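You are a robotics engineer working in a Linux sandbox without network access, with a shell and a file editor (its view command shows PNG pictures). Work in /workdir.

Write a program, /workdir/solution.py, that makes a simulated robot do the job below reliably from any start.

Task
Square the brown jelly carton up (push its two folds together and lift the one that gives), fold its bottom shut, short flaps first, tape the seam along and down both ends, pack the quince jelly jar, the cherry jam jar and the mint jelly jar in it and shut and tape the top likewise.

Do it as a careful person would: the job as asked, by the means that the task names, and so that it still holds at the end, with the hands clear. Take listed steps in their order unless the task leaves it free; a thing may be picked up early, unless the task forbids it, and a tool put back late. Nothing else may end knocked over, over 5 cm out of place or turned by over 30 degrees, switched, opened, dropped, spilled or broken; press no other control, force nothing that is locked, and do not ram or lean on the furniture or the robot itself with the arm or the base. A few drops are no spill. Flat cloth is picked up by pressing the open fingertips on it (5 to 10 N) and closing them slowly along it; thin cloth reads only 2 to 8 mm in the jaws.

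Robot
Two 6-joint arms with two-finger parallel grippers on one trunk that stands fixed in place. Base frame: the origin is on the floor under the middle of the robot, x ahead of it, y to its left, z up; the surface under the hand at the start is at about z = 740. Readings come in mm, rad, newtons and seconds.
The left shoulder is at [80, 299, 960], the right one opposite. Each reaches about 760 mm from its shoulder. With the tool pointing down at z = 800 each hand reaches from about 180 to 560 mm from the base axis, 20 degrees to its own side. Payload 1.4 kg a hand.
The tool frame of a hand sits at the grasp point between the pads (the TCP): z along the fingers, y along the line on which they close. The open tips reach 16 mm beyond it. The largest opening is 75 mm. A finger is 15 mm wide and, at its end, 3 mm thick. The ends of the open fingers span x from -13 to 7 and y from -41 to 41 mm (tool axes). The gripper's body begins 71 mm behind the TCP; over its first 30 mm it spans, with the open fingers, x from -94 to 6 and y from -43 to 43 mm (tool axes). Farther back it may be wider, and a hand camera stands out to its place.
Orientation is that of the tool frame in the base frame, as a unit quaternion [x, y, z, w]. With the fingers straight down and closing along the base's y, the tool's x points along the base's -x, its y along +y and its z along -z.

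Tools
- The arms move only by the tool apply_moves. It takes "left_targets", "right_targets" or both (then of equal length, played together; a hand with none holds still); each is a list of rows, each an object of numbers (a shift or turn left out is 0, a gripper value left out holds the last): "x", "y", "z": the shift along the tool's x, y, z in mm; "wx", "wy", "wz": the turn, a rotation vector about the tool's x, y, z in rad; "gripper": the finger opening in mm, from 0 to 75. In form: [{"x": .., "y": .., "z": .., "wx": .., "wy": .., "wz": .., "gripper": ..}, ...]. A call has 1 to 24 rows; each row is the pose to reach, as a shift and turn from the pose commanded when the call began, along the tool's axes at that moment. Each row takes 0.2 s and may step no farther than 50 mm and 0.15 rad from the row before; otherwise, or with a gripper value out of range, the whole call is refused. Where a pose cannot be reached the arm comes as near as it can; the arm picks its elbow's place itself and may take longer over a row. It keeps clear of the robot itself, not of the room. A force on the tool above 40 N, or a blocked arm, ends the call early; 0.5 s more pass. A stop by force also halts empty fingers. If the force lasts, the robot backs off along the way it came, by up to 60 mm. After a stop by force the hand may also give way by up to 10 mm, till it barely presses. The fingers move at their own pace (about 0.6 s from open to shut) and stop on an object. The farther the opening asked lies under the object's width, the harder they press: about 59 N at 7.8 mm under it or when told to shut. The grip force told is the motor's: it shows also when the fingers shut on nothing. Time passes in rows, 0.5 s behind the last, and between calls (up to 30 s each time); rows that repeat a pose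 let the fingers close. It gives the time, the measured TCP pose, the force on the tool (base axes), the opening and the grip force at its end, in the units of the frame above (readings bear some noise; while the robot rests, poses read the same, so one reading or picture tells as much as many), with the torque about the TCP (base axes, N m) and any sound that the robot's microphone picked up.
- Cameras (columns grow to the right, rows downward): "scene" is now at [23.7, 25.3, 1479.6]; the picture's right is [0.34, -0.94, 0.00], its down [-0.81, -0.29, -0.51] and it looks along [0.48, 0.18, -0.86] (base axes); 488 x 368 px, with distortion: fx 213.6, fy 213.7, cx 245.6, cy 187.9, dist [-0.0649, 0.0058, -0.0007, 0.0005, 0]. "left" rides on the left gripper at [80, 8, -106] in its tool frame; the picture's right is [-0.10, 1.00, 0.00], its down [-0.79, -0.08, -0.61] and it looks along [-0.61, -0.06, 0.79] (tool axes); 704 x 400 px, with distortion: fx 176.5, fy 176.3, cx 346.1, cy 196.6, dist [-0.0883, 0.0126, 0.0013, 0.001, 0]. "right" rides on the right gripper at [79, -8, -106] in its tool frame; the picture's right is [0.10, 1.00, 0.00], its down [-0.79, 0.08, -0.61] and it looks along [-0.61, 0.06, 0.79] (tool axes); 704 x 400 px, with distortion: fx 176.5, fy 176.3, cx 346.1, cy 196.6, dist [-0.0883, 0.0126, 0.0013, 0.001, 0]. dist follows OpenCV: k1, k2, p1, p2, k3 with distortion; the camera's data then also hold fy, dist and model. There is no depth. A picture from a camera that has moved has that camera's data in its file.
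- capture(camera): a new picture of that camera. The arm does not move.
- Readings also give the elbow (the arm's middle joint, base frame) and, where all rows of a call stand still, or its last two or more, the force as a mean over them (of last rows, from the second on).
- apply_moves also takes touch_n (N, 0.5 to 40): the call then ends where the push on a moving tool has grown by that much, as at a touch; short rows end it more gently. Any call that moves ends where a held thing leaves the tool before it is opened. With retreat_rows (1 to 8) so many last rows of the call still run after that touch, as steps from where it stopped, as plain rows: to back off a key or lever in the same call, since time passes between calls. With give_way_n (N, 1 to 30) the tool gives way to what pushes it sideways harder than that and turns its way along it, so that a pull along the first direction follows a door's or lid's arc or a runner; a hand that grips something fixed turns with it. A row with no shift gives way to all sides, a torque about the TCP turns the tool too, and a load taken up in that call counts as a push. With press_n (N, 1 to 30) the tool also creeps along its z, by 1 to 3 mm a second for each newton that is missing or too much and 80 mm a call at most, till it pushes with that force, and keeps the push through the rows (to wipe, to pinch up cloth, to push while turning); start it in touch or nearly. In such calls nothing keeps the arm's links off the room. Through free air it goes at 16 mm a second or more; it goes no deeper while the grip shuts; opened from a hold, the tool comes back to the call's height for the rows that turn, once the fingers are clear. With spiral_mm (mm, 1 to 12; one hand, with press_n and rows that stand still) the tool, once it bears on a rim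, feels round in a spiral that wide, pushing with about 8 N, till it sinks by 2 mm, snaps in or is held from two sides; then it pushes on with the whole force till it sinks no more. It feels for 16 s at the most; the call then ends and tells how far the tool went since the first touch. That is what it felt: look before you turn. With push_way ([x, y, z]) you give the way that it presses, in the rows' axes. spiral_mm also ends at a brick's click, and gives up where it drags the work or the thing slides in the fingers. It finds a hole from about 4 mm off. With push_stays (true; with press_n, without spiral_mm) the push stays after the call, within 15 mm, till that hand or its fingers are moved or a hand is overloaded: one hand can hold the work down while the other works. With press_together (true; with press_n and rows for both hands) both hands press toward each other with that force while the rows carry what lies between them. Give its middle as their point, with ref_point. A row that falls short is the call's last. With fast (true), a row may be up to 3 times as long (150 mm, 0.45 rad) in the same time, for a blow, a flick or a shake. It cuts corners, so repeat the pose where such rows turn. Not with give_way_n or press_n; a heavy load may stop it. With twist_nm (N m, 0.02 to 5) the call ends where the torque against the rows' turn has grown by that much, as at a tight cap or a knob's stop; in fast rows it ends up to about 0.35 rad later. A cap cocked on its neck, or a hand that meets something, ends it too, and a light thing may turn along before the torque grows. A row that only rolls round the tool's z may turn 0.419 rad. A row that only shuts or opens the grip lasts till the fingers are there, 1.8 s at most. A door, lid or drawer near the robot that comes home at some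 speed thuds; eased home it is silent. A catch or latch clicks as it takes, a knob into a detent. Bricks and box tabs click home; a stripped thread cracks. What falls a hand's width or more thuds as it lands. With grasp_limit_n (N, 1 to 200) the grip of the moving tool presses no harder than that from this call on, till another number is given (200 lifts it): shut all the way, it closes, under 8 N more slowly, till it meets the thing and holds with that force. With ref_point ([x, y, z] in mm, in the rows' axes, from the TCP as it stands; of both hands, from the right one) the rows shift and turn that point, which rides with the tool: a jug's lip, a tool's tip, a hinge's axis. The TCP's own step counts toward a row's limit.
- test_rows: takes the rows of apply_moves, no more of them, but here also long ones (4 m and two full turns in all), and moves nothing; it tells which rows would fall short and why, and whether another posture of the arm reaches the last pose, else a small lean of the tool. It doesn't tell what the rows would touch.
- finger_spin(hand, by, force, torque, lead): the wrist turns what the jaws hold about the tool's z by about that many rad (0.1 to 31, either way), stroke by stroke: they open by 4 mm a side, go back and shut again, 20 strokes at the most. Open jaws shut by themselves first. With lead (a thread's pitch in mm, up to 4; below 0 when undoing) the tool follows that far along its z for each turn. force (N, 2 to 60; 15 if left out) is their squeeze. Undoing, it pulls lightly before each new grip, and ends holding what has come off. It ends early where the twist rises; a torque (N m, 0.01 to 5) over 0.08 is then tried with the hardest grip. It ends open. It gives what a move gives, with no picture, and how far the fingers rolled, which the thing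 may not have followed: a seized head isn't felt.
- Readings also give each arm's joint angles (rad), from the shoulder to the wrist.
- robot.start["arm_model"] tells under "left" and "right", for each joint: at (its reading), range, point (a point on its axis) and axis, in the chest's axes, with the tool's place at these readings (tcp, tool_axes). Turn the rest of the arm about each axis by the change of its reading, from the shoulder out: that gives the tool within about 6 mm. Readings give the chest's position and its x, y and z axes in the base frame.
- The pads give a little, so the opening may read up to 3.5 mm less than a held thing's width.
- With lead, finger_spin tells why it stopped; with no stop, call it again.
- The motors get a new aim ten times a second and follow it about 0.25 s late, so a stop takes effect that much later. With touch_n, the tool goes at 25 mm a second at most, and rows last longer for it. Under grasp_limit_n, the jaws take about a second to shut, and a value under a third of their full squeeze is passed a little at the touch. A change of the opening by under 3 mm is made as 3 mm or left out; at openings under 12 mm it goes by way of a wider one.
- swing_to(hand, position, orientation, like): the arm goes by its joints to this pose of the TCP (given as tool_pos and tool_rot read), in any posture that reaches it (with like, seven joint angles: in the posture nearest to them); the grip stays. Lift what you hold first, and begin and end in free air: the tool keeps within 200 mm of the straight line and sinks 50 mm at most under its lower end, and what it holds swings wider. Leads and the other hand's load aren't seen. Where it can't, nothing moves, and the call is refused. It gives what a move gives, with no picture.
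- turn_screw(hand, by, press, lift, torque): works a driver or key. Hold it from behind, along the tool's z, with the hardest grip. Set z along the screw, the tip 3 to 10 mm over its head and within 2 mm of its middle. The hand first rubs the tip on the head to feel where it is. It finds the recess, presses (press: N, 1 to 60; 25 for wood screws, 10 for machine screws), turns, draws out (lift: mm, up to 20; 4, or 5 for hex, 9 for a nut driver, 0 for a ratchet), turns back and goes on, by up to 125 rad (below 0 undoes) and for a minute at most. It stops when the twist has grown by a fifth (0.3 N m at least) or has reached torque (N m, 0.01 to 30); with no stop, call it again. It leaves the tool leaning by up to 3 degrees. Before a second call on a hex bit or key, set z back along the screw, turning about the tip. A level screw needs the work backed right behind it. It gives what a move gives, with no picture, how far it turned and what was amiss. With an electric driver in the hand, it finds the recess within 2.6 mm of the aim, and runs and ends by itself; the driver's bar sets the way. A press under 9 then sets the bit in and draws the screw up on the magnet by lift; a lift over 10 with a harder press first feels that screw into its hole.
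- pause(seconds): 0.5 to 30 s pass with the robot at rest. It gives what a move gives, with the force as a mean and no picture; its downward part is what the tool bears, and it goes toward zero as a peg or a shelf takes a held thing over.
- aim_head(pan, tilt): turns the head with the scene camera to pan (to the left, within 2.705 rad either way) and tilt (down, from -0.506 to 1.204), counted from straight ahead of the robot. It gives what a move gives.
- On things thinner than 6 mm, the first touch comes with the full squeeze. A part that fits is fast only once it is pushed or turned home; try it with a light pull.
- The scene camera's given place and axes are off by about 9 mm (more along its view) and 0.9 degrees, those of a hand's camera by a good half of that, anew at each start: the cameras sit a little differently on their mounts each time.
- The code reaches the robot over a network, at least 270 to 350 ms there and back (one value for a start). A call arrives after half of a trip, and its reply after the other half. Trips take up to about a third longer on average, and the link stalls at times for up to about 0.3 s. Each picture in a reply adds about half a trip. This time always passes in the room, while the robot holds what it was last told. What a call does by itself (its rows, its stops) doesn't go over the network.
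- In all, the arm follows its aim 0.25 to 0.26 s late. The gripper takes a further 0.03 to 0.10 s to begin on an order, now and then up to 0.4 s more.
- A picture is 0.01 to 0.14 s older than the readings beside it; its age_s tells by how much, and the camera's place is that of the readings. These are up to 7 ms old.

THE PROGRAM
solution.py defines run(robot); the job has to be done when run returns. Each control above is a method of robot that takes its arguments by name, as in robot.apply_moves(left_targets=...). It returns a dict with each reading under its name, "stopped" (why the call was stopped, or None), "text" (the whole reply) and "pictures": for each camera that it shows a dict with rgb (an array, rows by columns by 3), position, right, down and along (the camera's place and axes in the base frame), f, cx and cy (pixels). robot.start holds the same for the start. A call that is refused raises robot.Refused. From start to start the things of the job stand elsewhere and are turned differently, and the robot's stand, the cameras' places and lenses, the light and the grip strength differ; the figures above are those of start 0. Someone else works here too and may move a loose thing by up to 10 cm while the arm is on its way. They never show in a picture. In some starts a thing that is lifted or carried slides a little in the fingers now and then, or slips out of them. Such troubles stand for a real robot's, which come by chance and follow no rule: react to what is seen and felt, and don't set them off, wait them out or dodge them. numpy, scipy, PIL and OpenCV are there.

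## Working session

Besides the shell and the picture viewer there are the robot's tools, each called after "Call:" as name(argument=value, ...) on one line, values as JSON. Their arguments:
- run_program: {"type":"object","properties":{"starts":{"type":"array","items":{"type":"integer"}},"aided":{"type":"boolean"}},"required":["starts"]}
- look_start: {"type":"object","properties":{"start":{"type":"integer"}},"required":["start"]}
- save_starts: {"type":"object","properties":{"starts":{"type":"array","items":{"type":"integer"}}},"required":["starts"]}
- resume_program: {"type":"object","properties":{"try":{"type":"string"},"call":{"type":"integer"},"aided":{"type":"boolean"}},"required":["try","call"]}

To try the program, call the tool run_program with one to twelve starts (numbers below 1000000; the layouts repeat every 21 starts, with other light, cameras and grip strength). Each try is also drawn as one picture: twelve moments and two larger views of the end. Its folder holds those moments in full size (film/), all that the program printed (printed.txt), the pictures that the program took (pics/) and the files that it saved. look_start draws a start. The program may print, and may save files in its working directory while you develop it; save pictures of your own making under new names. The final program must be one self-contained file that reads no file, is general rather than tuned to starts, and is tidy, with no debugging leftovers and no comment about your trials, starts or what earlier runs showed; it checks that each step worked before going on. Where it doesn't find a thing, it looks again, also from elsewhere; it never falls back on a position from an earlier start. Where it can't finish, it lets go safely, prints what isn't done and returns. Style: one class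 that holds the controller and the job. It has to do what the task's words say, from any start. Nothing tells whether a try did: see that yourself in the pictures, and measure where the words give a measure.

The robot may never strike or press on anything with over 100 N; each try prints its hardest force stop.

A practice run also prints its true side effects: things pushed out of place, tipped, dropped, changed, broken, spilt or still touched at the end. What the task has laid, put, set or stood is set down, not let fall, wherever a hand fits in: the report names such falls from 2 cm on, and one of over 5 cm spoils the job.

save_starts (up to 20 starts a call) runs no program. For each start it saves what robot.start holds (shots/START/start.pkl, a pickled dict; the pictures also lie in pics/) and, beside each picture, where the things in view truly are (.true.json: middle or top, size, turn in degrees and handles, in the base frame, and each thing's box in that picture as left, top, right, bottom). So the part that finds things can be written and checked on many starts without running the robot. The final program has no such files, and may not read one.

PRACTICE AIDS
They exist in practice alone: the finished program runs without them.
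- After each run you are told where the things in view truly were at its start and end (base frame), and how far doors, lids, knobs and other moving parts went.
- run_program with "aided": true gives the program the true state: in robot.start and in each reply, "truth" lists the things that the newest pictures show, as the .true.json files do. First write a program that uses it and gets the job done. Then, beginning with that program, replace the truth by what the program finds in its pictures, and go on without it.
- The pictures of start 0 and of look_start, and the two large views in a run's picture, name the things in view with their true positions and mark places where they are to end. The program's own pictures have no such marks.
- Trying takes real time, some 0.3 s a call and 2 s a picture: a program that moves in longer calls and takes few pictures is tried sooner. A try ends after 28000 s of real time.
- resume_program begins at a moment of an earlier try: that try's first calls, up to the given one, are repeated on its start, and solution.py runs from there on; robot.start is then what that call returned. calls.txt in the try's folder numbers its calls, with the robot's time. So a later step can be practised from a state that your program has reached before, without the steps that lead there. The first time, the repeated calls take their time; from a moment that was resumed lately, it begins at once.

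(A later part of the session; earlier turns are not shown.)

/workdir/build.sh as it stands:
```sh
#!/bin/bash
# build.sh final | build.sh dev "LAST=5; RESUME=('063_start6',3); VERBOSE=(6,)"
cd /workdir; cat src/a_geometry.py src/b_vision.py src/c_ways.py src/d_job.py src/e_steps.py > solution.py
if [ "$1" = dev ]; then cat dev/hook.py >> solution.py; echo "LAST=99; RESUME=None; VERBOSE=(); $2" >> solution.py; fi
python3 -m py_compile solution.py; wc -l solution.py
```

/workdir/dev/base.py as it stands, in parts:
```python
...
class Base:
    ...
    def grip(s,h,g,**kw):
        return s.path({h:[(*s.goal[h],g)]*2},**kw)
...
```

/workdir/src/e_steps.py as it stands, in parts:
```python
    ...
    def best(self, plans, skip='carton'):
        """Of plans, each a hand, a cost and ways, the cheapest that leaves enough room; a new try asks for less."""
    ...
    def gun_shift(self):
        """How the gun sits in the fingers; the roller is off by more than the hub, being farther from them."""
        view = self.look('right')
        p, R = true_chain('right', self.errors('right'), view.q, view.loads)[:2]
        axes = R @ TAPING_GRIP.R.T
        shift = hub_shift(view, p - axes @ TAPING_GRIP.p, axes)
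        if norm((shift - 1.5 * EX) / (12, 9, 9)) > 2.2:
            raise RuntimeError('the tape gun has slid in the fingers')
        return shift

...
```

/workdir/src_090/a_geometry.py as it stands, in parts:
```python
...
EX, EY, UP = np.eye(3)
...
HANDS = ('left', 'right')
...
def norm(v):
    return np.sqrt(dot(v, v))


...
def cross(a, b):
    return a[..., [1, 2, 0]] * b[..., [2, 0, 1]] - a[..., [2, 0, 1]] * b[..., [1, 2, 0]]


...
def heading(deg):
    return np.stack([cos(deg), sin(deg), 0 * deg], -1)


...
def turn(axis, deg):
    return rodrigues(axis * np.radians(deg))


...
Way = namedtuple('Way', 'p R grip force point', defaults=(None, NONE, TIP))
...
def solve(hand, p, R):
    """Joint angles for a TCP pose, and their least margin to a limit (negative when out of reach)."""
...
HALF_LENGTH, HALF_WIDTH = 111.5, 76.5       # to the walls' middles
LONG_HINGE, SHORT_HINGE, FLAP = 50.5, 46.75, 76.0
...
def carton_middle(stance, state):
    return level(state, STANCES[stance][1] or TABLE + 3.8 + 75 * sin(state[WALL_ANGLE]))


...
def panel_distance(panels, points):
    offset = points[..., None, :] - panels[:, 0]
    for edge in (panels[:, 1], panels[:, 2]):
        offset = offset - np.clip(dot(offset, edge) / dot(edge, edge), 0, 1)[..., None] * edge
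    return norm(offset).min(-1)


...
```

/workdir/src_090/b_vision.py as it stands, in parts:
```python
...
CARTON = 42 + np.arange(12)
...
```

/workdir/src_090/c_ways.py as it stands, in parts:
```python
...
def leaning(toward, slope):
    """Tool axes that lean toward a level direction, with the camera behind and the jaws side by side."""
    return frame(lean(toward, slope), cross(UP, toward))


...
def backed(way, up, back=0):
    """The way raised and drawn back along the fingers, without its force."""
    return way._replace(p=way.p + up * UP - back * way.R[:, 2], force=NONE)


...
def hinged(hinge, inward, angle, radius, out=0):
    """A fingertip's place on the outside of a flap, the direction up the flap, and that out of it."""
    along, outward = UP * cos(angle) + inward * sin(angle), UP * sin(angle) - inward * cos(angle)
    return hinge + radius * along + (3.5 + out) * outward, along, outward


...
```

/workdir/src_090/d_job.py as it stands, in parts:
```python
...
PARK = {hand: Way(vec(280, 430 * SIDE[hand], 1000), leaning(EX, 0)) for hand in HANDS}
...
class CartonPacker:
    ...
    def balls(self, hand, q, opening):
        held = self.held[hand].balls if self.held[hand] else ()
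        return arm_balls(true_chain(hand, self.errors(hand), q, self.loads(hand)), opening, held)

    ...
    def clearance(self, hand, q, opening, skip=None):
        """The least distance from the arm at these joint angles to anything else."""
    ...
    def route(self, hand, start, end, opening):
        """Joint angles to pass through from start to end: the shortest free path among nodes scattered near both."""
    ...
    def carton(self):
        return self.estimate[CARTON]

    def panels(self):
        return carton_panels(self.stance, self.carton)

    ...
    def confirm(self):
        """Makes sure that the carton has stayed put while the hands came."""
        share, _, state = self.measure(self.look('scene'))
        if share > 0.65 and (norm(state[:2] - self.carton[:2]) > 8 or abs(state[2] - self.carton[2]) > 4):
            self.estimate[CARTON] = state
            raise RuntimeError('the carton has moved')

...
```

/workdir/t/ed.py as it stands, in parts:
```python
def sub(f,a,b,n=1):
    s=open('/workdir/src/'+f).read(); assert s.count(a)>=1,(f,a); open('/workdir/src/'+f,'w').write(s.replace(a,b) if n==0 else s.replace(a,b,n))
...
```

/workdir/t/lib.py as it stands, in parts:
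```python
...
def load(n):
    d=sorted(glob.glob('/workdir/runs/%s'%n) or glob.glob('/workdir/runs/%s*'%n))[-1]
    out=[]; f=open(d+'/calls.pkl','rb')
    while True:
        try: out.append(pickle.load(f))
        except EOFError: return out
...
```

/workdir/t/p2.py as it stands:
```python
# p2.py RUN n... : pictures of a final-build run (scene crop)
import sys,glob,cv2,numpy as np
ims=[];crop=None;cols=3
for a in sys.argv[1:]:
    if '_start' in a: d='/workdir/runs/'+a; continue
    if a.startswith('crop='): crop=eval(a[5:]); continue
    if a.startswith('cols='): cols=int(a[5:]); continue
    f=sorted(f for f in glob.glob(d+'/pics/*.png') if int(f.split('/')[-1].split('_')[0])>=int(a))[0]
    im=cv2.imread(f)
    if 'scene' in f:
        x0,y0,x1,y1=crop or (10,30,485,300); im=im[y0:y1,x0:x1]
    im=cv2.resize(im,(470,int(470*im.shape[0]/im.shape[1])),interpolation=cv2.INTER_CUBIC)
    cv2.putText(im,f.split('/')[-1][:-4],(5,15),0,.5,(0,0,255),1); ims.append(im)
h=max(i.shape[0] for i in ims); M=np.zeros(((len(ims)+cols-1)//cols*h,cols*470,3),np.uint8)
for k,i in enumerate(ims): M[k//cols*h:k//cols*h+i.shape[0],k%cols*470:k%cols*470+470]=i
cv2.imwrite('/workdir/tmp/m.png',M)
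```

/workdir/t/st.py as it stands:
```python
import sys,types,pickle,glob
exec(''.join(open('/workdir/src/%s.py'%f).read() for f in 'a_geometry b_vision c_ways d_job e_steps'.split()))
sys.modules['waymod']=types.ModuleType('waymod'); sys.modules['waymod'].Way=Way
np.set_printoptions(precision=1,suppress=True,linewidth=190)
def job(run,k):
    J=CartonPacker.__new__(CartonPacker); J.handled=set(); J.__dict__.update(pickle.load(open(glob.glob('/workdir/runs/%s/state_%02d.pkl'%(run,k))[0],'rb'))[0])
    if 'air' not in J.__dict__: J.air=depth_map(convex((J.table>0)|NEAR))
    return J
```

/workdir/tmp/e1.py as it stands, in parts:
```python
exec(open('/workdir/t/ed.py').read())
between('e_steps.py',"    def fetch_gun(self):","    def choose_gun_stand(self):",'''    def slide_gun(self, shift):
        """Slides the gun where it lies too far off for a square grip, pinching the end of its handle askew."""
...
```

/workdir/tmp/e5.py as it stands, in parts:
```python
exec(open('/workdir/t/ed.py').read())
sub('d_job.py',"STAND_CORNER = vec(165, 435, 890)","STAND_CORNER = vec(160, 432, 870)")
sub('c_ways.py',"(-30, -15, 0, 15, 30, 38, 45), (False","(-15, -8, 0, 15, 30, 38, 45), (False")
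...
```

```bash
cd /workdir; grep -n "pick right" -A60 runs/092_start174/log.txt | cut -c1-170 | head -75; cat > tmp/h2.py <<'EOF'
exec(open('/workdir/t/lib.py').read())
for run in sys.argv[1:]:
    D=load(run); print(run); seen=None
    for k,(name,kw,r) in enumerate(D):
        if 'right_grip_width' in r and abs(r['right_grip_width']-22)<2:
            g=[t for t in r.get('truth',[]) if 'gun' in t['name']]
            if g and (seen is None or k-seen<6): print(k,name,r['right_finger_force'],{a:b for a,b in g[0].items() if a not in('name','box','size')})
            seen=seen or k
EOF
python3 tmp/h2.py 092_start174
```

```text
30:  #297 pick right [ 404.8 -567.2  764. ] z [0.3, 0.17, -0.94] | quin[343 546 776] cher[459 521 776] mint[ 245 -520  776] blue[ 438 -521  769]y30
31-    #298 r [ 389. -576.  813.] lag [-0.  3.  3.] true [423.3  16.1 866.3] 153.0 open 88 tilt 0 fb=90 rb=92 bb=90 bt=1 lb=91
32-    #299 r [ 389. -576.  813.] lag [ 0. -0.  2.] true [423.3  16.1 866.3] 153.0 open 88 tilt 0 fb=90 rb=92 bb=90 bt=1 lb=91
33-    #300 r [ 405. -567.  764.] lag [ 1. -3.  2.] true [423.3  16.1 866.3] 153.0 open 88 tilt 0 fb=90 rb=92 bb=90 bt=1 lb=91
34-    #301 r [ 405. -567.  764.] lag [ 0. -2.  1.] true [423.3  16.1 866.3] 153.0 open 88 tilt 0 fb=90 rb=92 bb=90 bt=1 lb=91
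35-    #302 r [ 405. -567.  799.] lag [ 2. -1. -4.] true [423.3  16.1 866.3] 153.0 open 88 tilt 0 fb=90 rb=92 bb=90 bt=1 lb=91
36-    width 21.8
37-    #304 r [ 619.  -85. 1064.] lag [ 1. -3. -1.] true [423.3  16.1 866.3] 153.0 open 88 tilt 0 fb=90 rb=92 bb=90 bt=1 lb=91
38-  hub_shift [  6.7  -2.9 -10.4]
39-    #307 r [ 609.  -95. 1063.] lag [0. 2. 0.] true [423.3  16.1 866.3] 153.1 open 88 tilt 0 fb=90 rb=92 bb=90 bt=1 lb=91
40-    #308 r [ 608.  -95. 1061.] lag [-1. -0.  3.] true [423.3  16.1 866.3] 153.1 open 88 tilt 0 fb=90 rb=92 bb=90 bt=1 lb=91
41-    #309 r [ 598.  -90. 1060.] lag [ 2. -0.  1.] true [423.3  16.1 866.3] 153.1 open 88 tilt 0 fb=90 rb=92 bb=90 bt=1 lb=91
42-    #310 r [ 589.  -86. 1061.] lag [ 1. -1.  3.] true [423.3  16.1 866.3] 153.1 open 88 tilt 0 fb=90 rb=92 bb=90 bt=1 lb=91
43-    #312 r [ 562.  -71. 1132.] lag [2. 1. 1.] true [423.3  16.1 866.3] 153.1 open 88 tilt 0 fb=90 rb=92 bb=90 bt=1 lb=91
44-    #313 r [ 586.  -84. 1128.] lag [-2.  2.  9.] true [423.3  16.1 866.3] 153.1 open 88 tilt 0 fb=90 rb=92 bb=90 bt=1 lb=91
45-    #314 r [ 610.  -87. 1062.] lag [-1.  1.  9.] true [423.3  16.1 866.3] 153.1 open 88 tilt 0 fb=90 rb=92 bb=90 bt=1 lb=91
46-    #315 r [ 609.  -87. 1060.] lag [-2.  2.  9.] true [423.3  16.1 866.3] 153.1 open 88 tilt 0 fb=90 rb=92 bb=90 bt=1 lb=91
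47-    #316 r [ 600.  -84. 1056.] lag [0. 0. 0.] true [423.3  16.1 866.3] 153.1 open 88 tilt 0 fb=90 rb=92 bb=90 bt=1 lb=91
48-    #317 r [ 593.  -79. 1060.] lag [ 2. -1.  1.] true [423.3  16.1 866.3] 153.1 open 88 tilt 0 fb=90 rb=92 bb=90 bt=1 lb=91
49-    #319 r [ 565.  -64. 1133.] lag [2. 0. 1.] true [423.3  16.1 866.3] 153.1 open 88 tilt 0 fb=90 rb=92 bb=90 bt=1 lb=91
50-    #321 r [ 479.  -19. 1129.] lag [ 6. -3.  0.] true [423.3  16.1 866.3] 153.1 open 88 tilt 0 fb=90 rb=92 bb=90 bt=1 lb=91
51-    #323 l [433.  72. 932.] lag [-1. -0.  3.] true [423.1  15.8 866.3] 153.2 open 88 tilt 0 fb=90 rb=92 bb=90 lb=91
52-    #327 r [ 200.  125. 1077.] lag [ 0. -1.  6.] true [422.8  15.7 866.3] 153.4 open 88 tilt 0 fb=90 rb=92 bb=90 lb=91
53-    #328 r [ 179.  133. 1075.] lag [ 1. -2.  6.] true [422.8  15.7 866.3] 153.4 open 88 tilt 0 fb=90 rb=92 bb=90 lb=91
54-    #329 r [ 180.  132. 1044.] lag [1. 0. 8.] true [422.8  15.7 866.3] 153.4 open 88 tilt 0 fb=90 rb=92 bb=90 lb=91
55-    #330 r [ 188.  127. 1042.] lag [-3.  3.  5.] true [422.8  15.6 866.3] 153.4 open 88 tilt 0 fb=90 rb=92 bb=90 lb=91
56-    #331 l [433.  72. 932.] lag [-5. -1.  1.] true [422.8  15.7 866.3] 153.4 open 88 tilt 0 fb=90 rb=92 bb=90 lb=91
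57-   !! #332 apply_moves None ['heard: rip, rip, snap']
58-    #332 r [ 221.  108. 1039.] lag [-3.  3.  6.] true [422.8  15.5 866.3] 153.4 open 88 tilt 0 fb=90 rb=92 bb=90 lb=91
59-    #333 r [ 238.  100. 1048.] lag [-3.  4.  8.] true [422.8  15.5 866.3] 153.4 open 88 tilt 0 fb=90 rb=92 bb=90 lb=91
60-    #334 r [ 209.  115. 1065.] lag [ 1. -0.  7.] true [422.8  15.5 866.3] 153.4 open 88 tilt 0 fb=90 rb=92 bb=90 lb=91
61-    #335 l [433.  72. 977.] lag [-1. -1.  0.] true [422.8  15.2 866.3] 153.3 open 88 tilt 0 fb=90 rb=92 bb=90 lb=91
62-    #336 l [ 280.  430. 1000.] lag [ 2. -3. -2.] true [422.8  15.2 866.3] 153.3 open 88 tilt 0 fb=90 rb=92 bb=90 lb=91
63-    #339 r [ 405. -560.  799.] lag [ 4. -4.  6.] true [422.5  15.8 866.2] 153.2 open 88 tilt 0 bb=90 lb=91
64-  #339 release right [ 405.4 -560.2  764. ] width 21.8
65-    #340 r [ 405. -560.  778.] lag [ 2. -1.  6.] true [422.5  15.8 866.2] 153.2 open 88 tilt 0 bb=90 lb=91
66-    #341 r [ 405. -560.  764.] lag [-1. -1.  3.] true [422.5  15.8 866.2] 153.2 open 88 tilt 0 bb=90 lb=91
67-    #342 r [ 405. -560.  764.] lag [-1. -1.  3.] true [422.5  15.8 866.2] 153.2 open 88 tilt 0 bb=90 lb=91
68-    #343 r [ 386. -571.  860.] lag [ 1.  4. -4.] true [422.5  15.8 866.2] 153.2 open 88 tilt 0 bb=90 lb=91
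69-    #344 r [ 280. -430. 1000.] lag [0. 0. 1.] true [422.5  15.3 866.3] 153.3 open 88 tilt 0 fb=90 bb=90 lb=91
70-  #345 measure scene 0.88 stilted [426.6  15.4 153.1  92. ] | true [422.5  15.3 866.3] 153.3 open 88 tilt 0 fb=90 bb=90 lb=91
71-  taped 1.0
72-    #346 l [336. 369. 882.] lag [ 0. -2.  2.] true [422.8  15.2 866.3] 153.3 open 88 tilt 0 fb=90 rb=92 bb=90 lb=91
73-  taped 1.0
74-    #349 l [ 280.  430. 1000.] lag [-2.  1. -2.] true [422.4  15.1 866.3] 153.2 open 88 tilt 0 fb=90 bb=90 lb=91
75-    #350 r [ 564. -154. 1045.] lag [0. 0. 2.] true [422.8  15.2 866.3] 153.3 open 88 tilt 0 fb=90 rb=92 bb=90 lb=91
76-  taped 1.0
77-    #353 r [ 280. -430. 1000.] lag [1. 4. 1.] true [422.4  15.1 866.3] 153.2 open 88 tilt 0 fb=90 bb=90 lb=91
78-== END call 353 t=738
092_start174
34 apply_moves 49.4 {'centre': [442.0, -526.0, 769.0], 'yaw': 29.0, 'tilt': 0, 'foot_top_z': [740.0, 798.0], 'handles': [[369.0, -587.0, 769.0]]}
35 apply_moves 49.8 {'centre': [443.0, -526.0, 799.0], 'yaw': 29.0, 'tilt': 0, 'foot_top_z': [769.0, 829.0], 'handles': [[370.0, -587.0, 798.0]]}
36 apply_moves 49.7 {'centre': [598.0, -250.0, 935.0], 'yaw': 138.0, 'tilt': 73, 'foot_top_z': [774.0, 1097.0], 'handles': [[640.0, -277.0, 1016.0]]}
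37 apply_moves 50.4 {'centre': [633.0, -96.0, 1010.0], 'yaw': 139.0, 'tilt': 90, 'foot_top_z': [855.0, 1165.0], 'handles': [[620.0, -89.0, 1104.0]]}
38 pause 50.2 {'centre': [633.0, -96.0, 1011.0], 'yaw': 138.0, 'tilt': 90, 'foot_top_z': [856.0, 1166.0], 'handles': [[620.0, -89.0, 1105.0]]}
```

```bash
cd /workdir && python3 t/p2.py 090_start174 "crop=(130,100,370,280)" cols=3 582 607 613 618 627 638 640 645 656; ls runs/090_start181/pics | grep png | sed 's/.png//' | awk -F_ '$1>=110' | tr '\n' ' '; awk '{printf "%s:%s%s ", $1, substr($4,1,1), (NR%10==0? "("$2")":"")}' runs/090_start181/calls.txt | fold -w 220 | tail -7
```

```text
123_left 139_scene 146_scene 148_left 150_right 153_left 154_scene 158_left 174_scene 176_left 178_right 181_right 182_scene 186_right 199_scene 201_left 203_right 206_right 207_scene 211_right 221_scene 223_left 225_right 228_right 229_scene 233_right 243_scene 245_left 247_right 250_right 251_scene 255_right 265_scene 267_left 269_right 272_right 273_scene 277_right 289_scene 291_left 293_right 296_right 297_scene 300_right 309_scene 42:p 43:c 44:a 45:p 46:c 47:a 48:p 49:c 50:a(89.4) 51:a 52:p 53:c 54:a 55:a 56:p 57:c 58:a 59:a 60:c(110.0) 61:a 62:c 63:p 64:c 65:p 66:c 67:a 68:a 69:p 70:c(124.2) 71:a 72:a 73:a 74:a 75:a 76:a 77:a 78:a 79:a 80:a(139.8
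) 81:a 82:a 83:a 84:p 85:c 86:a 87:a 88:a 89:a 90:a(155.3) 91:a 92:a 93:a 94:a 95:a 96:a 97:a 98:a 99:p 100:c(171.1) 101:a 102:a 103:a 104:a 105:a 106:a 107:a 108:a 109:a 110:a(188.7) 111:a 112:a 113:c 114:a 115:a 116:a 
117:a 118:a 119:c 120:p(210.6) 121:c 122:p 123:c 124:a 125:p 126:c 127:c 128:a 129:a 130:p(225.7) 131:c 132:a 133:a 134:a 135:a 136:a 137:p 138:a 139:a 140:a(245.9) 141:p 142:a 143:a 144:s 145:c 146:p 147:c 148:p 149:c 1
50:a(259.6) 151:p 152:c 153:c 154:a 155:a 156:p 157:c 158:a 159:a 160:a(283.6) 161:p 162:a 163:a 164:a 165:s 166:a 167:s 168:c 169:p 170:c(296.9) 171:p 172:c 173:a 174:p 175:c 176:c 177:a 178:a 179:p 180:c(313.8) 181:a 1
82:a 183:a 184:p 185:a 186:a 187:a 188:s 189:c 190:p(334.3) 191:c 192:p 193:c 194:a 195:p 196:c 197:c 198:a 199:a 200:p(351.9) 201:c 202:a 203:a 204:a 205:p 206:a 207:a 208:a 209:s 210:c(371.5) 211:p 212:c 213:p 214:c 21
5:a 216:p 217:c 218:c 219:a 220:a(388.5) 221:p 222:c 223:a 224:a 225:a 226:p 227:a 228:a 229:a 230:s(409.5) 231:c 232:p 233:c 234:p 235:c 236:a 237:p 238:c 239:c 240:a(427.7) 241:a 242:p 243:c 244:a 245:a 246:a 247:a 248
:a 249:p 250:a(447.9) 251:a 252:a 253:s 254:c 255:p 256:c 257:p 258:c 259:a 260:p(462.7) 261:c 262:c 263:a 264:p 265:c 266:a 267:a 268:a 269:p 270:a(480.6) 271:a 272:a 273:s 274:c 
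```

View /workdir/tmp/m.png

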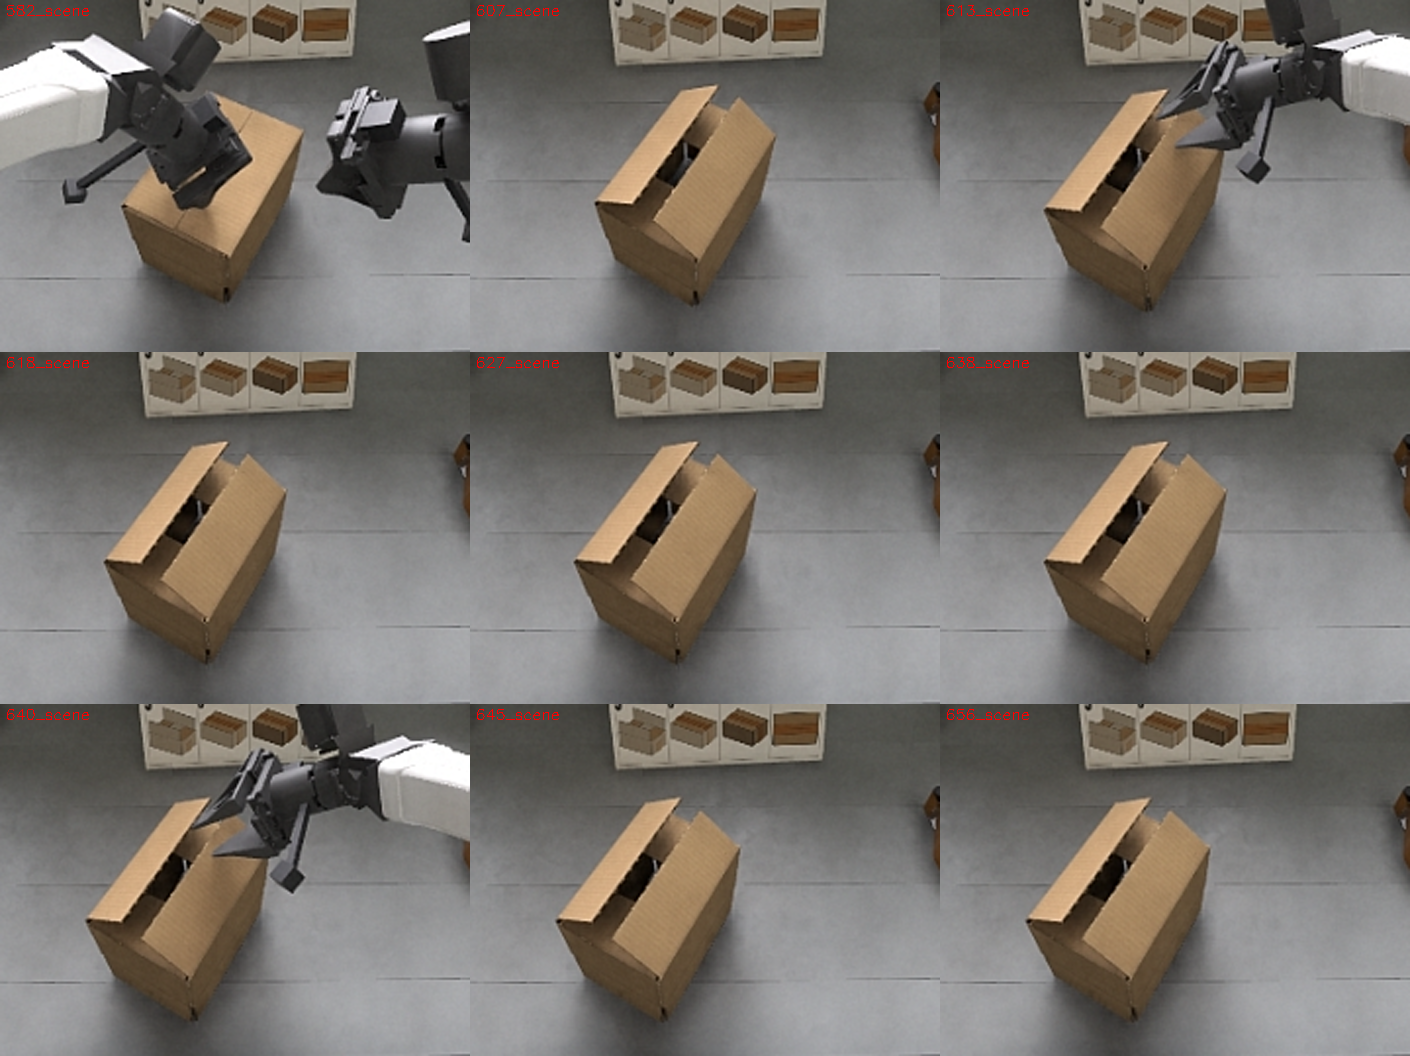

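```bash
cd /workdir && cat > tmp/d1.py <<'EOF'
exec(open('/workdir/t/st.py').read())
J=job('091_start174',10); J.tries=5
def pinch(self,state, side, place, slope, way_round):
    inward, angle = -side * heading(state[2] + 90), state[9 - side]
    hinge = carton_middle(self.stance, state) + LONG_HINGE * UP - HALF_WIDTH * inward
    return Way(hinged(hinge + place * heading(state[2]), inward, angle, FLAP - 23, -3.5)[0],
               turn(cross(UP, inward), angle) @ leaning(way_round * heading(state[2]), slope), 45)
for stance,x in (('stilted',424),('upright',444)):
  for ang in (0,20,35,45,53,60):
    J.stance=stance; self=J
    J.estimate[CARTON]=np.r_[x-20,25,151,90,np.zeros(4),ang,92,ang,92]
    change = np.r_[self.site[:2] + (x, 6) - self.carton[:2], 153 - self.carton[2], np.zeros(9)]
    plans=[];tags=[]
    for hand, *grip in product(HANDS, (1,-1), (-60, 0, 60), (-15, 0, 15, 30), (1, -1)):
        ways = [pinch(J,state, *grip) for state in self.carton + np.linspace(0, 1, 7)[:, None] * change]
        plans.append((hand, abs(grip[1]) / 20, [backed(ways[0], 0, 62), *ways, backed(ways[-1], 0, 62)])); tags.append(grip)
    hand,ways=J.best(plans); tag=[t for t,p in zip(tags,plans) if p[2] is ways]
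    q=J.solve(hand,*ways[0][:2])[0]; c,r=J.balls(hand,q,45)
    gaps=panel_distance(J.panels(),c)-r
    start=J.solve(hand,*PARK[hand][:2])[0]
    nodes=J.route(hand,start,q,75); path=np.concatenate([np.linspace(a,b,30) for a,b in zip([start,*nodes],nodes)])
    cl=J.clearance(hand,path,45)
    print(stance,ang,hand,tag,'pre gap %.1f ball %d'%(gaps.min(),gaps.argmin()),'clear75 %.1f'%J.clearance(hand,q,75),'path min %.1f'%cl.min(),len(nodes),ways[0].p,ways[0].R[:,2].round(2).tolist())
EOF
python3 tmp/d1.py; sed -n '/^def arm_balls/,/^def /p' src/a_geometry.py; grep -n "HAND_BALLS\|FLAP\b" src/a_geometry.py | head; sed -n '/^def panel_distance/,/^def /p' src/a_geometry.py
```

```text
stilted 0 left [[1, 0, 30, -1]] pre gap 24.5 ball 0 clear75 35.7 path min 24.2 2 [ 339.8  -26.9 1023.5] [0.44, -0.24, -0.87]
stilted 20 right [[-1, 0, 30, -1]] pre gap 24.5 ball 1 clear75 35.7 path min 24.5 2 [ 396.3   75.  1017.1] [0.58, 0.02, -0.81]
stilted 35 right [[-1, 0, 0, -1]] pre gap 15.7 ball 3 clear75 3.8 path min 15.7 2 [ 409.1   34.2 1011. ] [0.28, 0.5, -0.82]
stilted 45 right [[-1, 0, -15, -1]] pre gap -0.5 ball 3 clear75 -7.5 path min -5.4 1 [416.4  14.3 996.6] [0.1, 0.72, -0.68]
stilted 53 right [[-1, 0, -15, -1]] pre gap -6.6 ball 1 clear75 -9.2 path min -6.6 1 [411.4   5.3 984.7] [0.15, 0.8, -0.58]
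stilted 60 right [[-1, 0, -15, -1]] pre gap -6.1 ball 1 clear75 -6.6 path min -6.1 2 [407.7  -1.4 973.2] [0.18, 0.86, -0.48]
upright 0 left [[1, 0, 30, -1]] pre gap 24.5 ball 0 clear75 35.7 path min 17.0 1 [359.8 -26.9 949.4] [0.44, -0.24, -0.87]
upright 20 right [[-1, 0, 15, -1]] pre gap 28.2 ball 1 clear75 38.6 path min 23.3 2 [428.3  65.9 948.8] [0.39, 0.16, -0.91]
upright 35 right [[-1, 0, -15, -1]] pre gap 13.2 ball 3 clear75 -0.2 path min 13.2 2 [443.7  27.5 935.2] [0.04, 0.61, -0.79]
upright 45 right [[-1, 0, -15, -1]] pre gap -0.5 ball 3 clear75 -7.5 path min -3.1 1 [436.4  14.3 922.5] [0.1, 0.72, -0.68]
upright 53 right [[-1, 0, -15, -1]] pre gap -6.6 ball 1 clear75 -9.2 path min -6.6 1 [431.4   5.3 910.6] [0.15, 0.8, -0.58]
upright 60 right [[-1, 0, -15, -1]] pre gap -6.1 ball 1 clear75 -6.6 path min -6.1 2 [427.7  -1.4 899.1] [0.18, 0.86, -0.48]
def arm_balls(links, opening, held=()):
    """Centres and radii of balls that cover the hand, what it holds and the arm."""
    p, R, points, _ = links
    gap = opening / 2
    local = [(-3, s * gap, 7, 10) for s in (1, -1)] + [(-13, s * gap, -16, 20) for s in (1, -1)]
    local += [(-28, s * gap * 0.6, -44, 34) for s in (1, -1)] + [(-12, s * (gap * 0.8 + 6), -62, 22) for s in (1, -1)]
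    local += [(-44, 0, -88, 60), (-44, 0, -130, 45), (40, 0, -104, 16), (80, 0, -106, 24), *held]
    local = np.array(local, float)
    joints = [(4, 4, 0, 50), (3, 3, 0, 55), (2, 3, 0.66, 50), (2, 3, 0.33, 55), (2, 2, 0, 65), (1, 2, 0.66, 50),
              (1, 2, 0.33, 50), (1, 1, 0, 60)]
    limbs = np.stack([(1 - k) * points[..., a, :] + k * points[..., b, :] for a, b, k, _ in joints], -2)
    centres = np.concatenate([p[..., None, :] + carried(R[..., None, :, :], local[:, :3]), limbs], -2)
    return centres, np.r_[local[:, 3], [joint[3] for joint in joints]]


# ---------------------------------------------------------------- the carton

HALF_LENGTH, HALF_WIDTH = 111.5, 76.5       # to the walls' middles
LONG_HINGE, SHORT_HINGE, FLAP = 50.5, 46.75, 76.0
# Its own axes (along the long walls, toward the upper flaps, across) in each stance, and its middle's height.
STANCES = {'lying': (np.eye(3), None), 'stilted': (turn(EX, 90), TABLE + 126.3),
           'upright': (turn(EX, 90), TABLE + 52.2), 'on end': (turn(EY, 90), TABLE + 113)}
# Its state: x, y, heading, angle between the walls, four lower and four upper flaps (long, short, long, short).
WALL_ANGLE, LOWER_FLAPS, UPPER_FLAPS = 3, slice(4, 8), slice(8, 12)
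FLAT, TOP_LAYER = 2, [2, 3, 6, 7, 10, 11]   # the walls' angle, and the panels that show, while it lies flat


def carton_middle(stance, state):
211:LONG_HINGE, SHORT_HINGE, FLAP = 50.5, 46.75, 76.0
235:        panels.append(np.stack([root, edges - 6 * run, FLAP * way], 1))
def panel_distance(panels, points):
    offset = points[..., None, :] - panels[:, 0]
    for edge in (panels[:, 1], panels[:, 2]):
        offset = offset - np.clip(dot(offset, edge) / dot(edge, edge), 0, 1)[..., None] * edge
    return norm(offset).min(-1)


# Points round every panel: its number, the place on it, and the outward direction, both in its two edges.
RIM = np.array([(k, *place, *outward) for k in range(12) for side in (0, 1)
                for count, flip in ((15 if k % 2 else 22, 1), (9, -1)) for t in (np.arange(count) + 0.5) / count
                for place, outward in [((t, side)[::flip], (0, 2 * side - 1)[::flip])]])


# ---------------------------------------------------------------- jars and tape gun

JAR_TOP, LID_RADIUS, JAR_WEIGHT = TABLE + 72, 25.5, 2.5
# The gun's own axes: x from the handle to the head, y toward the roll, z along the roll's axle.
GUN_HEIGHT, GUN_WEIGHT = TABLE + 29, 4.7
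HANDLE, HUB, ROLLER, GUN_BALANCE = vec(-90, -17.5, 0), vec(35, 9, 24), vec(141.5, -50.5, 0), vec(14, 3, 0)
BUTT = vec(-150, -17.5, 0)
GUN_BALLS = vec(*[(35 + 26 * cos(a), 9 + 26 * sin(a), 0, 30) for a in range(0, 360, 60)], (100, -25, 0, 30),
                (135, -45, 0, 28), (-25, 8, 0, 28), *[(x, -17.5, 0, 20) for x in (-50, -80, -110, -138)])
```

```bash
cd /workdir && python3 - <<'EOF'
exec(open('/workdir/t/ed.py').read())
sub('e_steps.py','''        if norm((shift - 1.5 * EX) / (12, 9, 9)) > 2.2:
''','''        if norm((shift - 1.5 * EX) / (12, 9, 9)) > 1.3 + 0.5 * self.tries:   # what stays on a new grip is no slide
''')
sub('e_steps.py','''            hinge = carton_middle(self.stance, state) + LONG_HINGE * UP - HALF_WIDTH * inward
            return Way(hinged(hinge + place * heading(state[2]), inward, angle, FLAP - 23, -3.5)[0],
                       turn(cross(UP, inward), angle) @ leaning(way_round * heading(state[2]), slope), 45)
''','''            hinge = carton_middle(self.stance, state) + LONG_HINGE * UP - HALF_WIDTH * inward
            opening = np.interp(angle, [30, 50], [45, 24])      # one jaw has to pass between half shut flaps
            return Way(hinged(hinge + place * heading(state[2]), inward, angle, FLAP - 23, -3.5)[0],
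                       turn(cross(UP, inward), angle) @ leaning(way_round * heading(state[2]), slope), opening)
''')
sub('d_job.py','''        if share > 0.65 and (norm(state[:2] - self.carton[:2]) > 8 or abs(state[2] - self.carton[2]) > 4):
''','''        change = state - self.carton
        if share > 0.65 and max(norm(change[:2]), 2 * abs(change[2])) > 8 + self.tries:
''')
EOF
python3 t/p2.py 090_start181 cols=3 146 150 153 158 174 178 181 186 211 228 233 300
```

```text
(no output)
```

View /workdir/tmp/m.png

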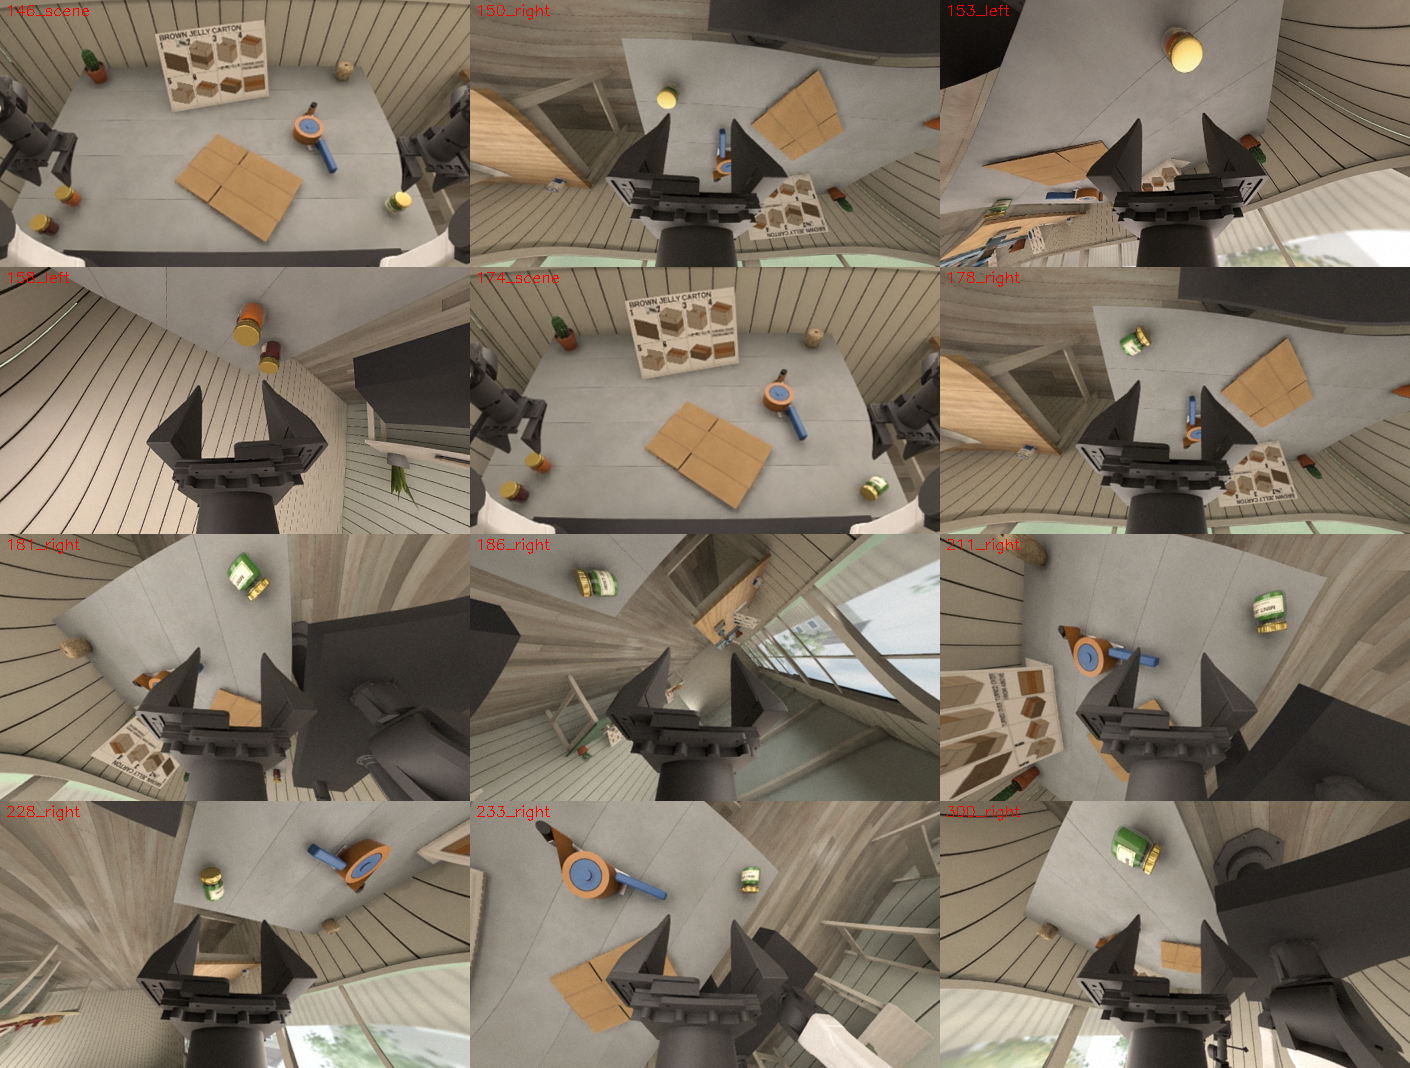

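```bash
cd /workdir && sed -n '/def work/,/^def run/p' dev/hook.py; sed -n 128,146p runs/090_start181/calls.txt; cat runs/091_start181/log.txt | grep -v "^    #" | cut -c1-200 | sed -n 8,40p; sed -n 1,75p src/a_geometry.py | grep -n "LOWER\|UPPER\|STIFF" 
```

```text
    def work(self, first=0, last=99):
        self.worst = (9,); self.first = first; self.last = last; self.index = first - 1
        for words, *step in self.steps():
            trouble = self.attempt(*step)
            if trouble: print('Not done', words, trouble); break
    def steps(self):
        return super().steps()[self.first:self.last]
    def attempt(self, step, *a):
        self.index += 1
        pickle.dump(({k: v for k, v in self.__dict__.items() if k != 'robot'}, self.robot.n), open('state_%02d.pkl' % self.index, 'wb'))
        LOG('== %d %s call %d t=%.0f cpu=%.0f' % (self.index, CartonPacker.steps(self)[self.index][0], self.robot.n, self.reading['clock'], time.process_time()))
        self.verbose = self.index in VERBOSE
        return super().attempt(self.logged(step), *a)
    def logged(self, step):
        def f(*a):
            try: step(*a)
            except Exception as e:
                LOG('TROUBLE #%d' % self.robot.n, str(e)[:200], ['%s:%d' % (f.name, f.lineno) for f in traceback.extract_tb(sys.exc_info()[2])][1:]); raise
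        return f


def run(robot):
128 223.4 s apply_moves
129 224.4 s apply_moves
130 225.7 s pause
131 226.0 s capture
132 231.3 s apply_moves
133 234.6 s apply_moves
134 236.2 s apply_moves
135 237.2 s apply_moves
136 239.0 s apply_moves
137 241.3 s pause
138 242.3 s apply_moves
139 244.7 s apply_moves
140 245.9 s apply_moves
141 247.7 s pause
142 248.7 s apply_moves
143 251.0 s apply_moves
144 252.0 s swing_to
145 252.3 s capture
146 253.8 s pause
  site [0. 0. 0.]
== 3 find a place for the tape gun call 66 t=116 cpu=5
== 4 make room call 66 t=116 cpu=6
  #66 measure scene 0.97 lying [ 467.1  115.4 -124.9    2. ] | true [465.3 104.6 747.4] -126.3 open 2 tilt 1 
  #70 pick left [332.1 238.1 785. ] z [0.0, -0.0, -1.0] | quin[332 233 776] cher[479 371 776] mint[ 362 -189  776] blue[ 589 -306  769]y10
    width 53.1
  #76 release left [340. 540. 785.] width 53.1
  #85 pick right [ 372.9 -180.6  785. ] z [0.0, 0.0, -1.0] | quin[349 534 776] cher[479 371 776] mint[ 362 -189  776] blue[ 589 -306  769]y10
    width 53.1
  #91 release right [ 340. -520.  785.] width 53.1
  #100 pick left [474.1 381.  785. ] z [0.0, 0.0, -1.0] | quin[349 534 776] cher[479 371 776] mint[ 318 -528  776] blue[ 589 -306  769]y10
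    width 53.2
  #106 release left [240. 580. 785.] width 53.2
  #119 measure scene 0.96 lying [ 425.6  -12.  -123.8    2. ] | true [421.7 -23.1 746.8] -125.1 open 2 tilt 2 
  #123 fallen 3 0 [344.1 530.4 767. ] 59 False | quin[349 534 776] cher[249 575 776] mint[ 318 -528  776] blue[ 589 -306  769]y10
  #126 fallen 4 1 [237.  572.2 767. ] 70 False | quin[349 534 776] cher[249 575 776] mint[ 318 -528  776] blue[ 589 -306  769]y10
  #133 jars quin[340.  540.6] cher[239.2 575.8] mint[ 338.2 -518.4] | quin[349 534 776] cher[249 575 776] mint[ 318 -528  776] blue[ 589 -306  769]y10
  #144 measure scene 0.97 lying [414.3 -12.7 -86.7   2. ] | true [410.4 -22.6 747. ] -88.2 open 2 tilt 1 
  #144 jars quin[342.  534.5] cher[243.4 572.9] mint[ 330.8 -513.5] | quin[349 534 776] cher[249 575 776] mint[ 318 -528  776] blue[ 589 -306  769]y10
== END call 144 t=252
```

```bash
cd /workdir && ./build.sh dev "LAST=5; VERBOSE=(4,); RESUME=('091',4); PRE='''
job.reading = robot.start; job.pictures = {}
LOG(robot.start['text']); LOG(robot.start['stopped']); LOG(job.tthings())
job.rest()
job.jars = {'quince': vec(340,540,JAR_TOP), 'cherry': vec(239,576,JAR_TOP), 'mint': vec(338,-518,JAR_TOP)}
job.estimate[CARTON[:3]] = 425, -12, -124
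for h in HANDS: LOG(h, job.joints(h).round(2).tolist(), job.goal[h].p, job.goal[h].R[:,2].round(2).tolist(), job.clearance(h, job.joints(h), job.opening(h)))
Dev.verbose = job.verbose = True
for _ in range(3):
    e = failure(job.withdraw); LOG('withdraw', e, job.tthings())
    if not e: break
TRIES = 3
globals()['TRIES'] = 3
'''"
```

```text
2367 solution.py
```

Call:
resume_program(try="090_start181", call=136, aided=true)

```text
start 181: the program ran to its end; ended at 456 s after 122 calls; force stops 0; side effects: none; picture: runs/093_start181/film.png
truly, at the start (base frame, mm): quince jelly jar middle [332.0, 233.0, 776.0], turned 123.0 degrees; brown jelly carton inside top [474.0, 192.0, 818.0], turned -126.0 degrees; cherry jam jar middle [479.0, 371.0, 776.0], turned 115.0 degrees; mint jelly jar middle [362.0, -189.0, 776.0], turned -76.0 degrees; brown jelly carton back bottom flap middle [350.0, 97.0, 751.0], turned to 0.0 degrees (shut 90.0, open 0.0); brown jelly carton back wall middle [421.0, 44.0, 751.0], turned to 178.0 degrees (shut 90.0, open 0.0); brown jelly carton front bottom flap middle [438.0, 218.0, 742.0], turned to 0.0 degrees (shut 90.0, open 0.0); brown jelly carton left bottom flap middle [462.0, 244.0, 748.0], turned to 0.0 degrees (shut 90.0, open 0.0); brown jelly carton back top flap middle [493.0, -8.0, 751.0], turned to 0.0 degrees (shut 90.0, open 0.0); brown jelly carton left wall middle [531.0, 194.0, 748.0], turned to 2.0 degrees (shut 90.0, open 0.0); brown jelly carton left top flap middle [599.0, 143.0, 748.0], turned to 0.0 degrees (shut 90.0, open 0.0)
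truly, at the end (base frame, mm): quince jelly jar middle [348.0, 533.0, 776.0], turned 176.0 degrees; brown jelly carton inside top [364.0, 51.0, 818.0], turned -88.0 degrees; cherry jam jar middle [249.0, 575.0, 776.0], turned 161.0 degrees; mint jelly jar middle [278.0, -526.0, 776.0], turned -148.0 degrees; brown jelly carton right bottom flap middle [329.0, -135.0, 744.0], turned to 0.0 degrees (shut 90.0, open 0.0); brown jelly carton back bottom flap middle [325.0, -100.0, 751.0], turned to 0.0 degrees (shut 90.0, open 0.0); brown jelly carton left bottom flap middle [323.0, 85.0, 748.0], turned to 0.0 degrees (shut 90.0, open 0.0); brown jelly carton left wall middle [408.0, 87.0, 748.0], turned to 2.0 degrees (shut 90.0, open 0.0); blue tape gun middle [589.0, -306.0, 769.0], turned 10.0 degrees; brown jelly carton back wall middle [413.0, -97.0, 751.0], turned to 178.0 degrees (shut 90.0, open 0.0)
truly, parts that move: brown jelly carton back bottom flap turns from 90 (shut) to 0 (open) degrees: 0 at the start, 0 to 0 on the way, 0 at the end; brown jelly carton back wall turns from 90 (shut) to 0 (open) degrees: 178 at the start, 178 to 178 on the way, 178 at the end; brown jelly carton front bottom flap turns from 90 (shut) to 0 (open) degrees: 0 at the start, 0 to 0.1 on the way, 0.1 at the end; brown jelly carton left bottom flap turns from 90 (shut) to 0 (open) degrees: 0 at the start, 0 to 0 on the way, 0 at the end; brown jelly carton back top flap turns from 90 (shut) to 0 (open) degrees: 0 at the start, 0 to 0 on the way, 0 at the end; brown jelly carton left wall turns from 90 (shut) to 0 (open) degrees: 2 at the start, 2 to 2 on the way, 2 at the end; brown jelly carton left top flap turns from 90 (shut) to 0 (open) degrees: 0 at the start, 0 to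 0 on the way, 0 at the end; brown jelly carton right wall turns from 90 (shut) to 0 (open) degrees: 2 at the start, 2 to 2 on the way, 2 at the end
```

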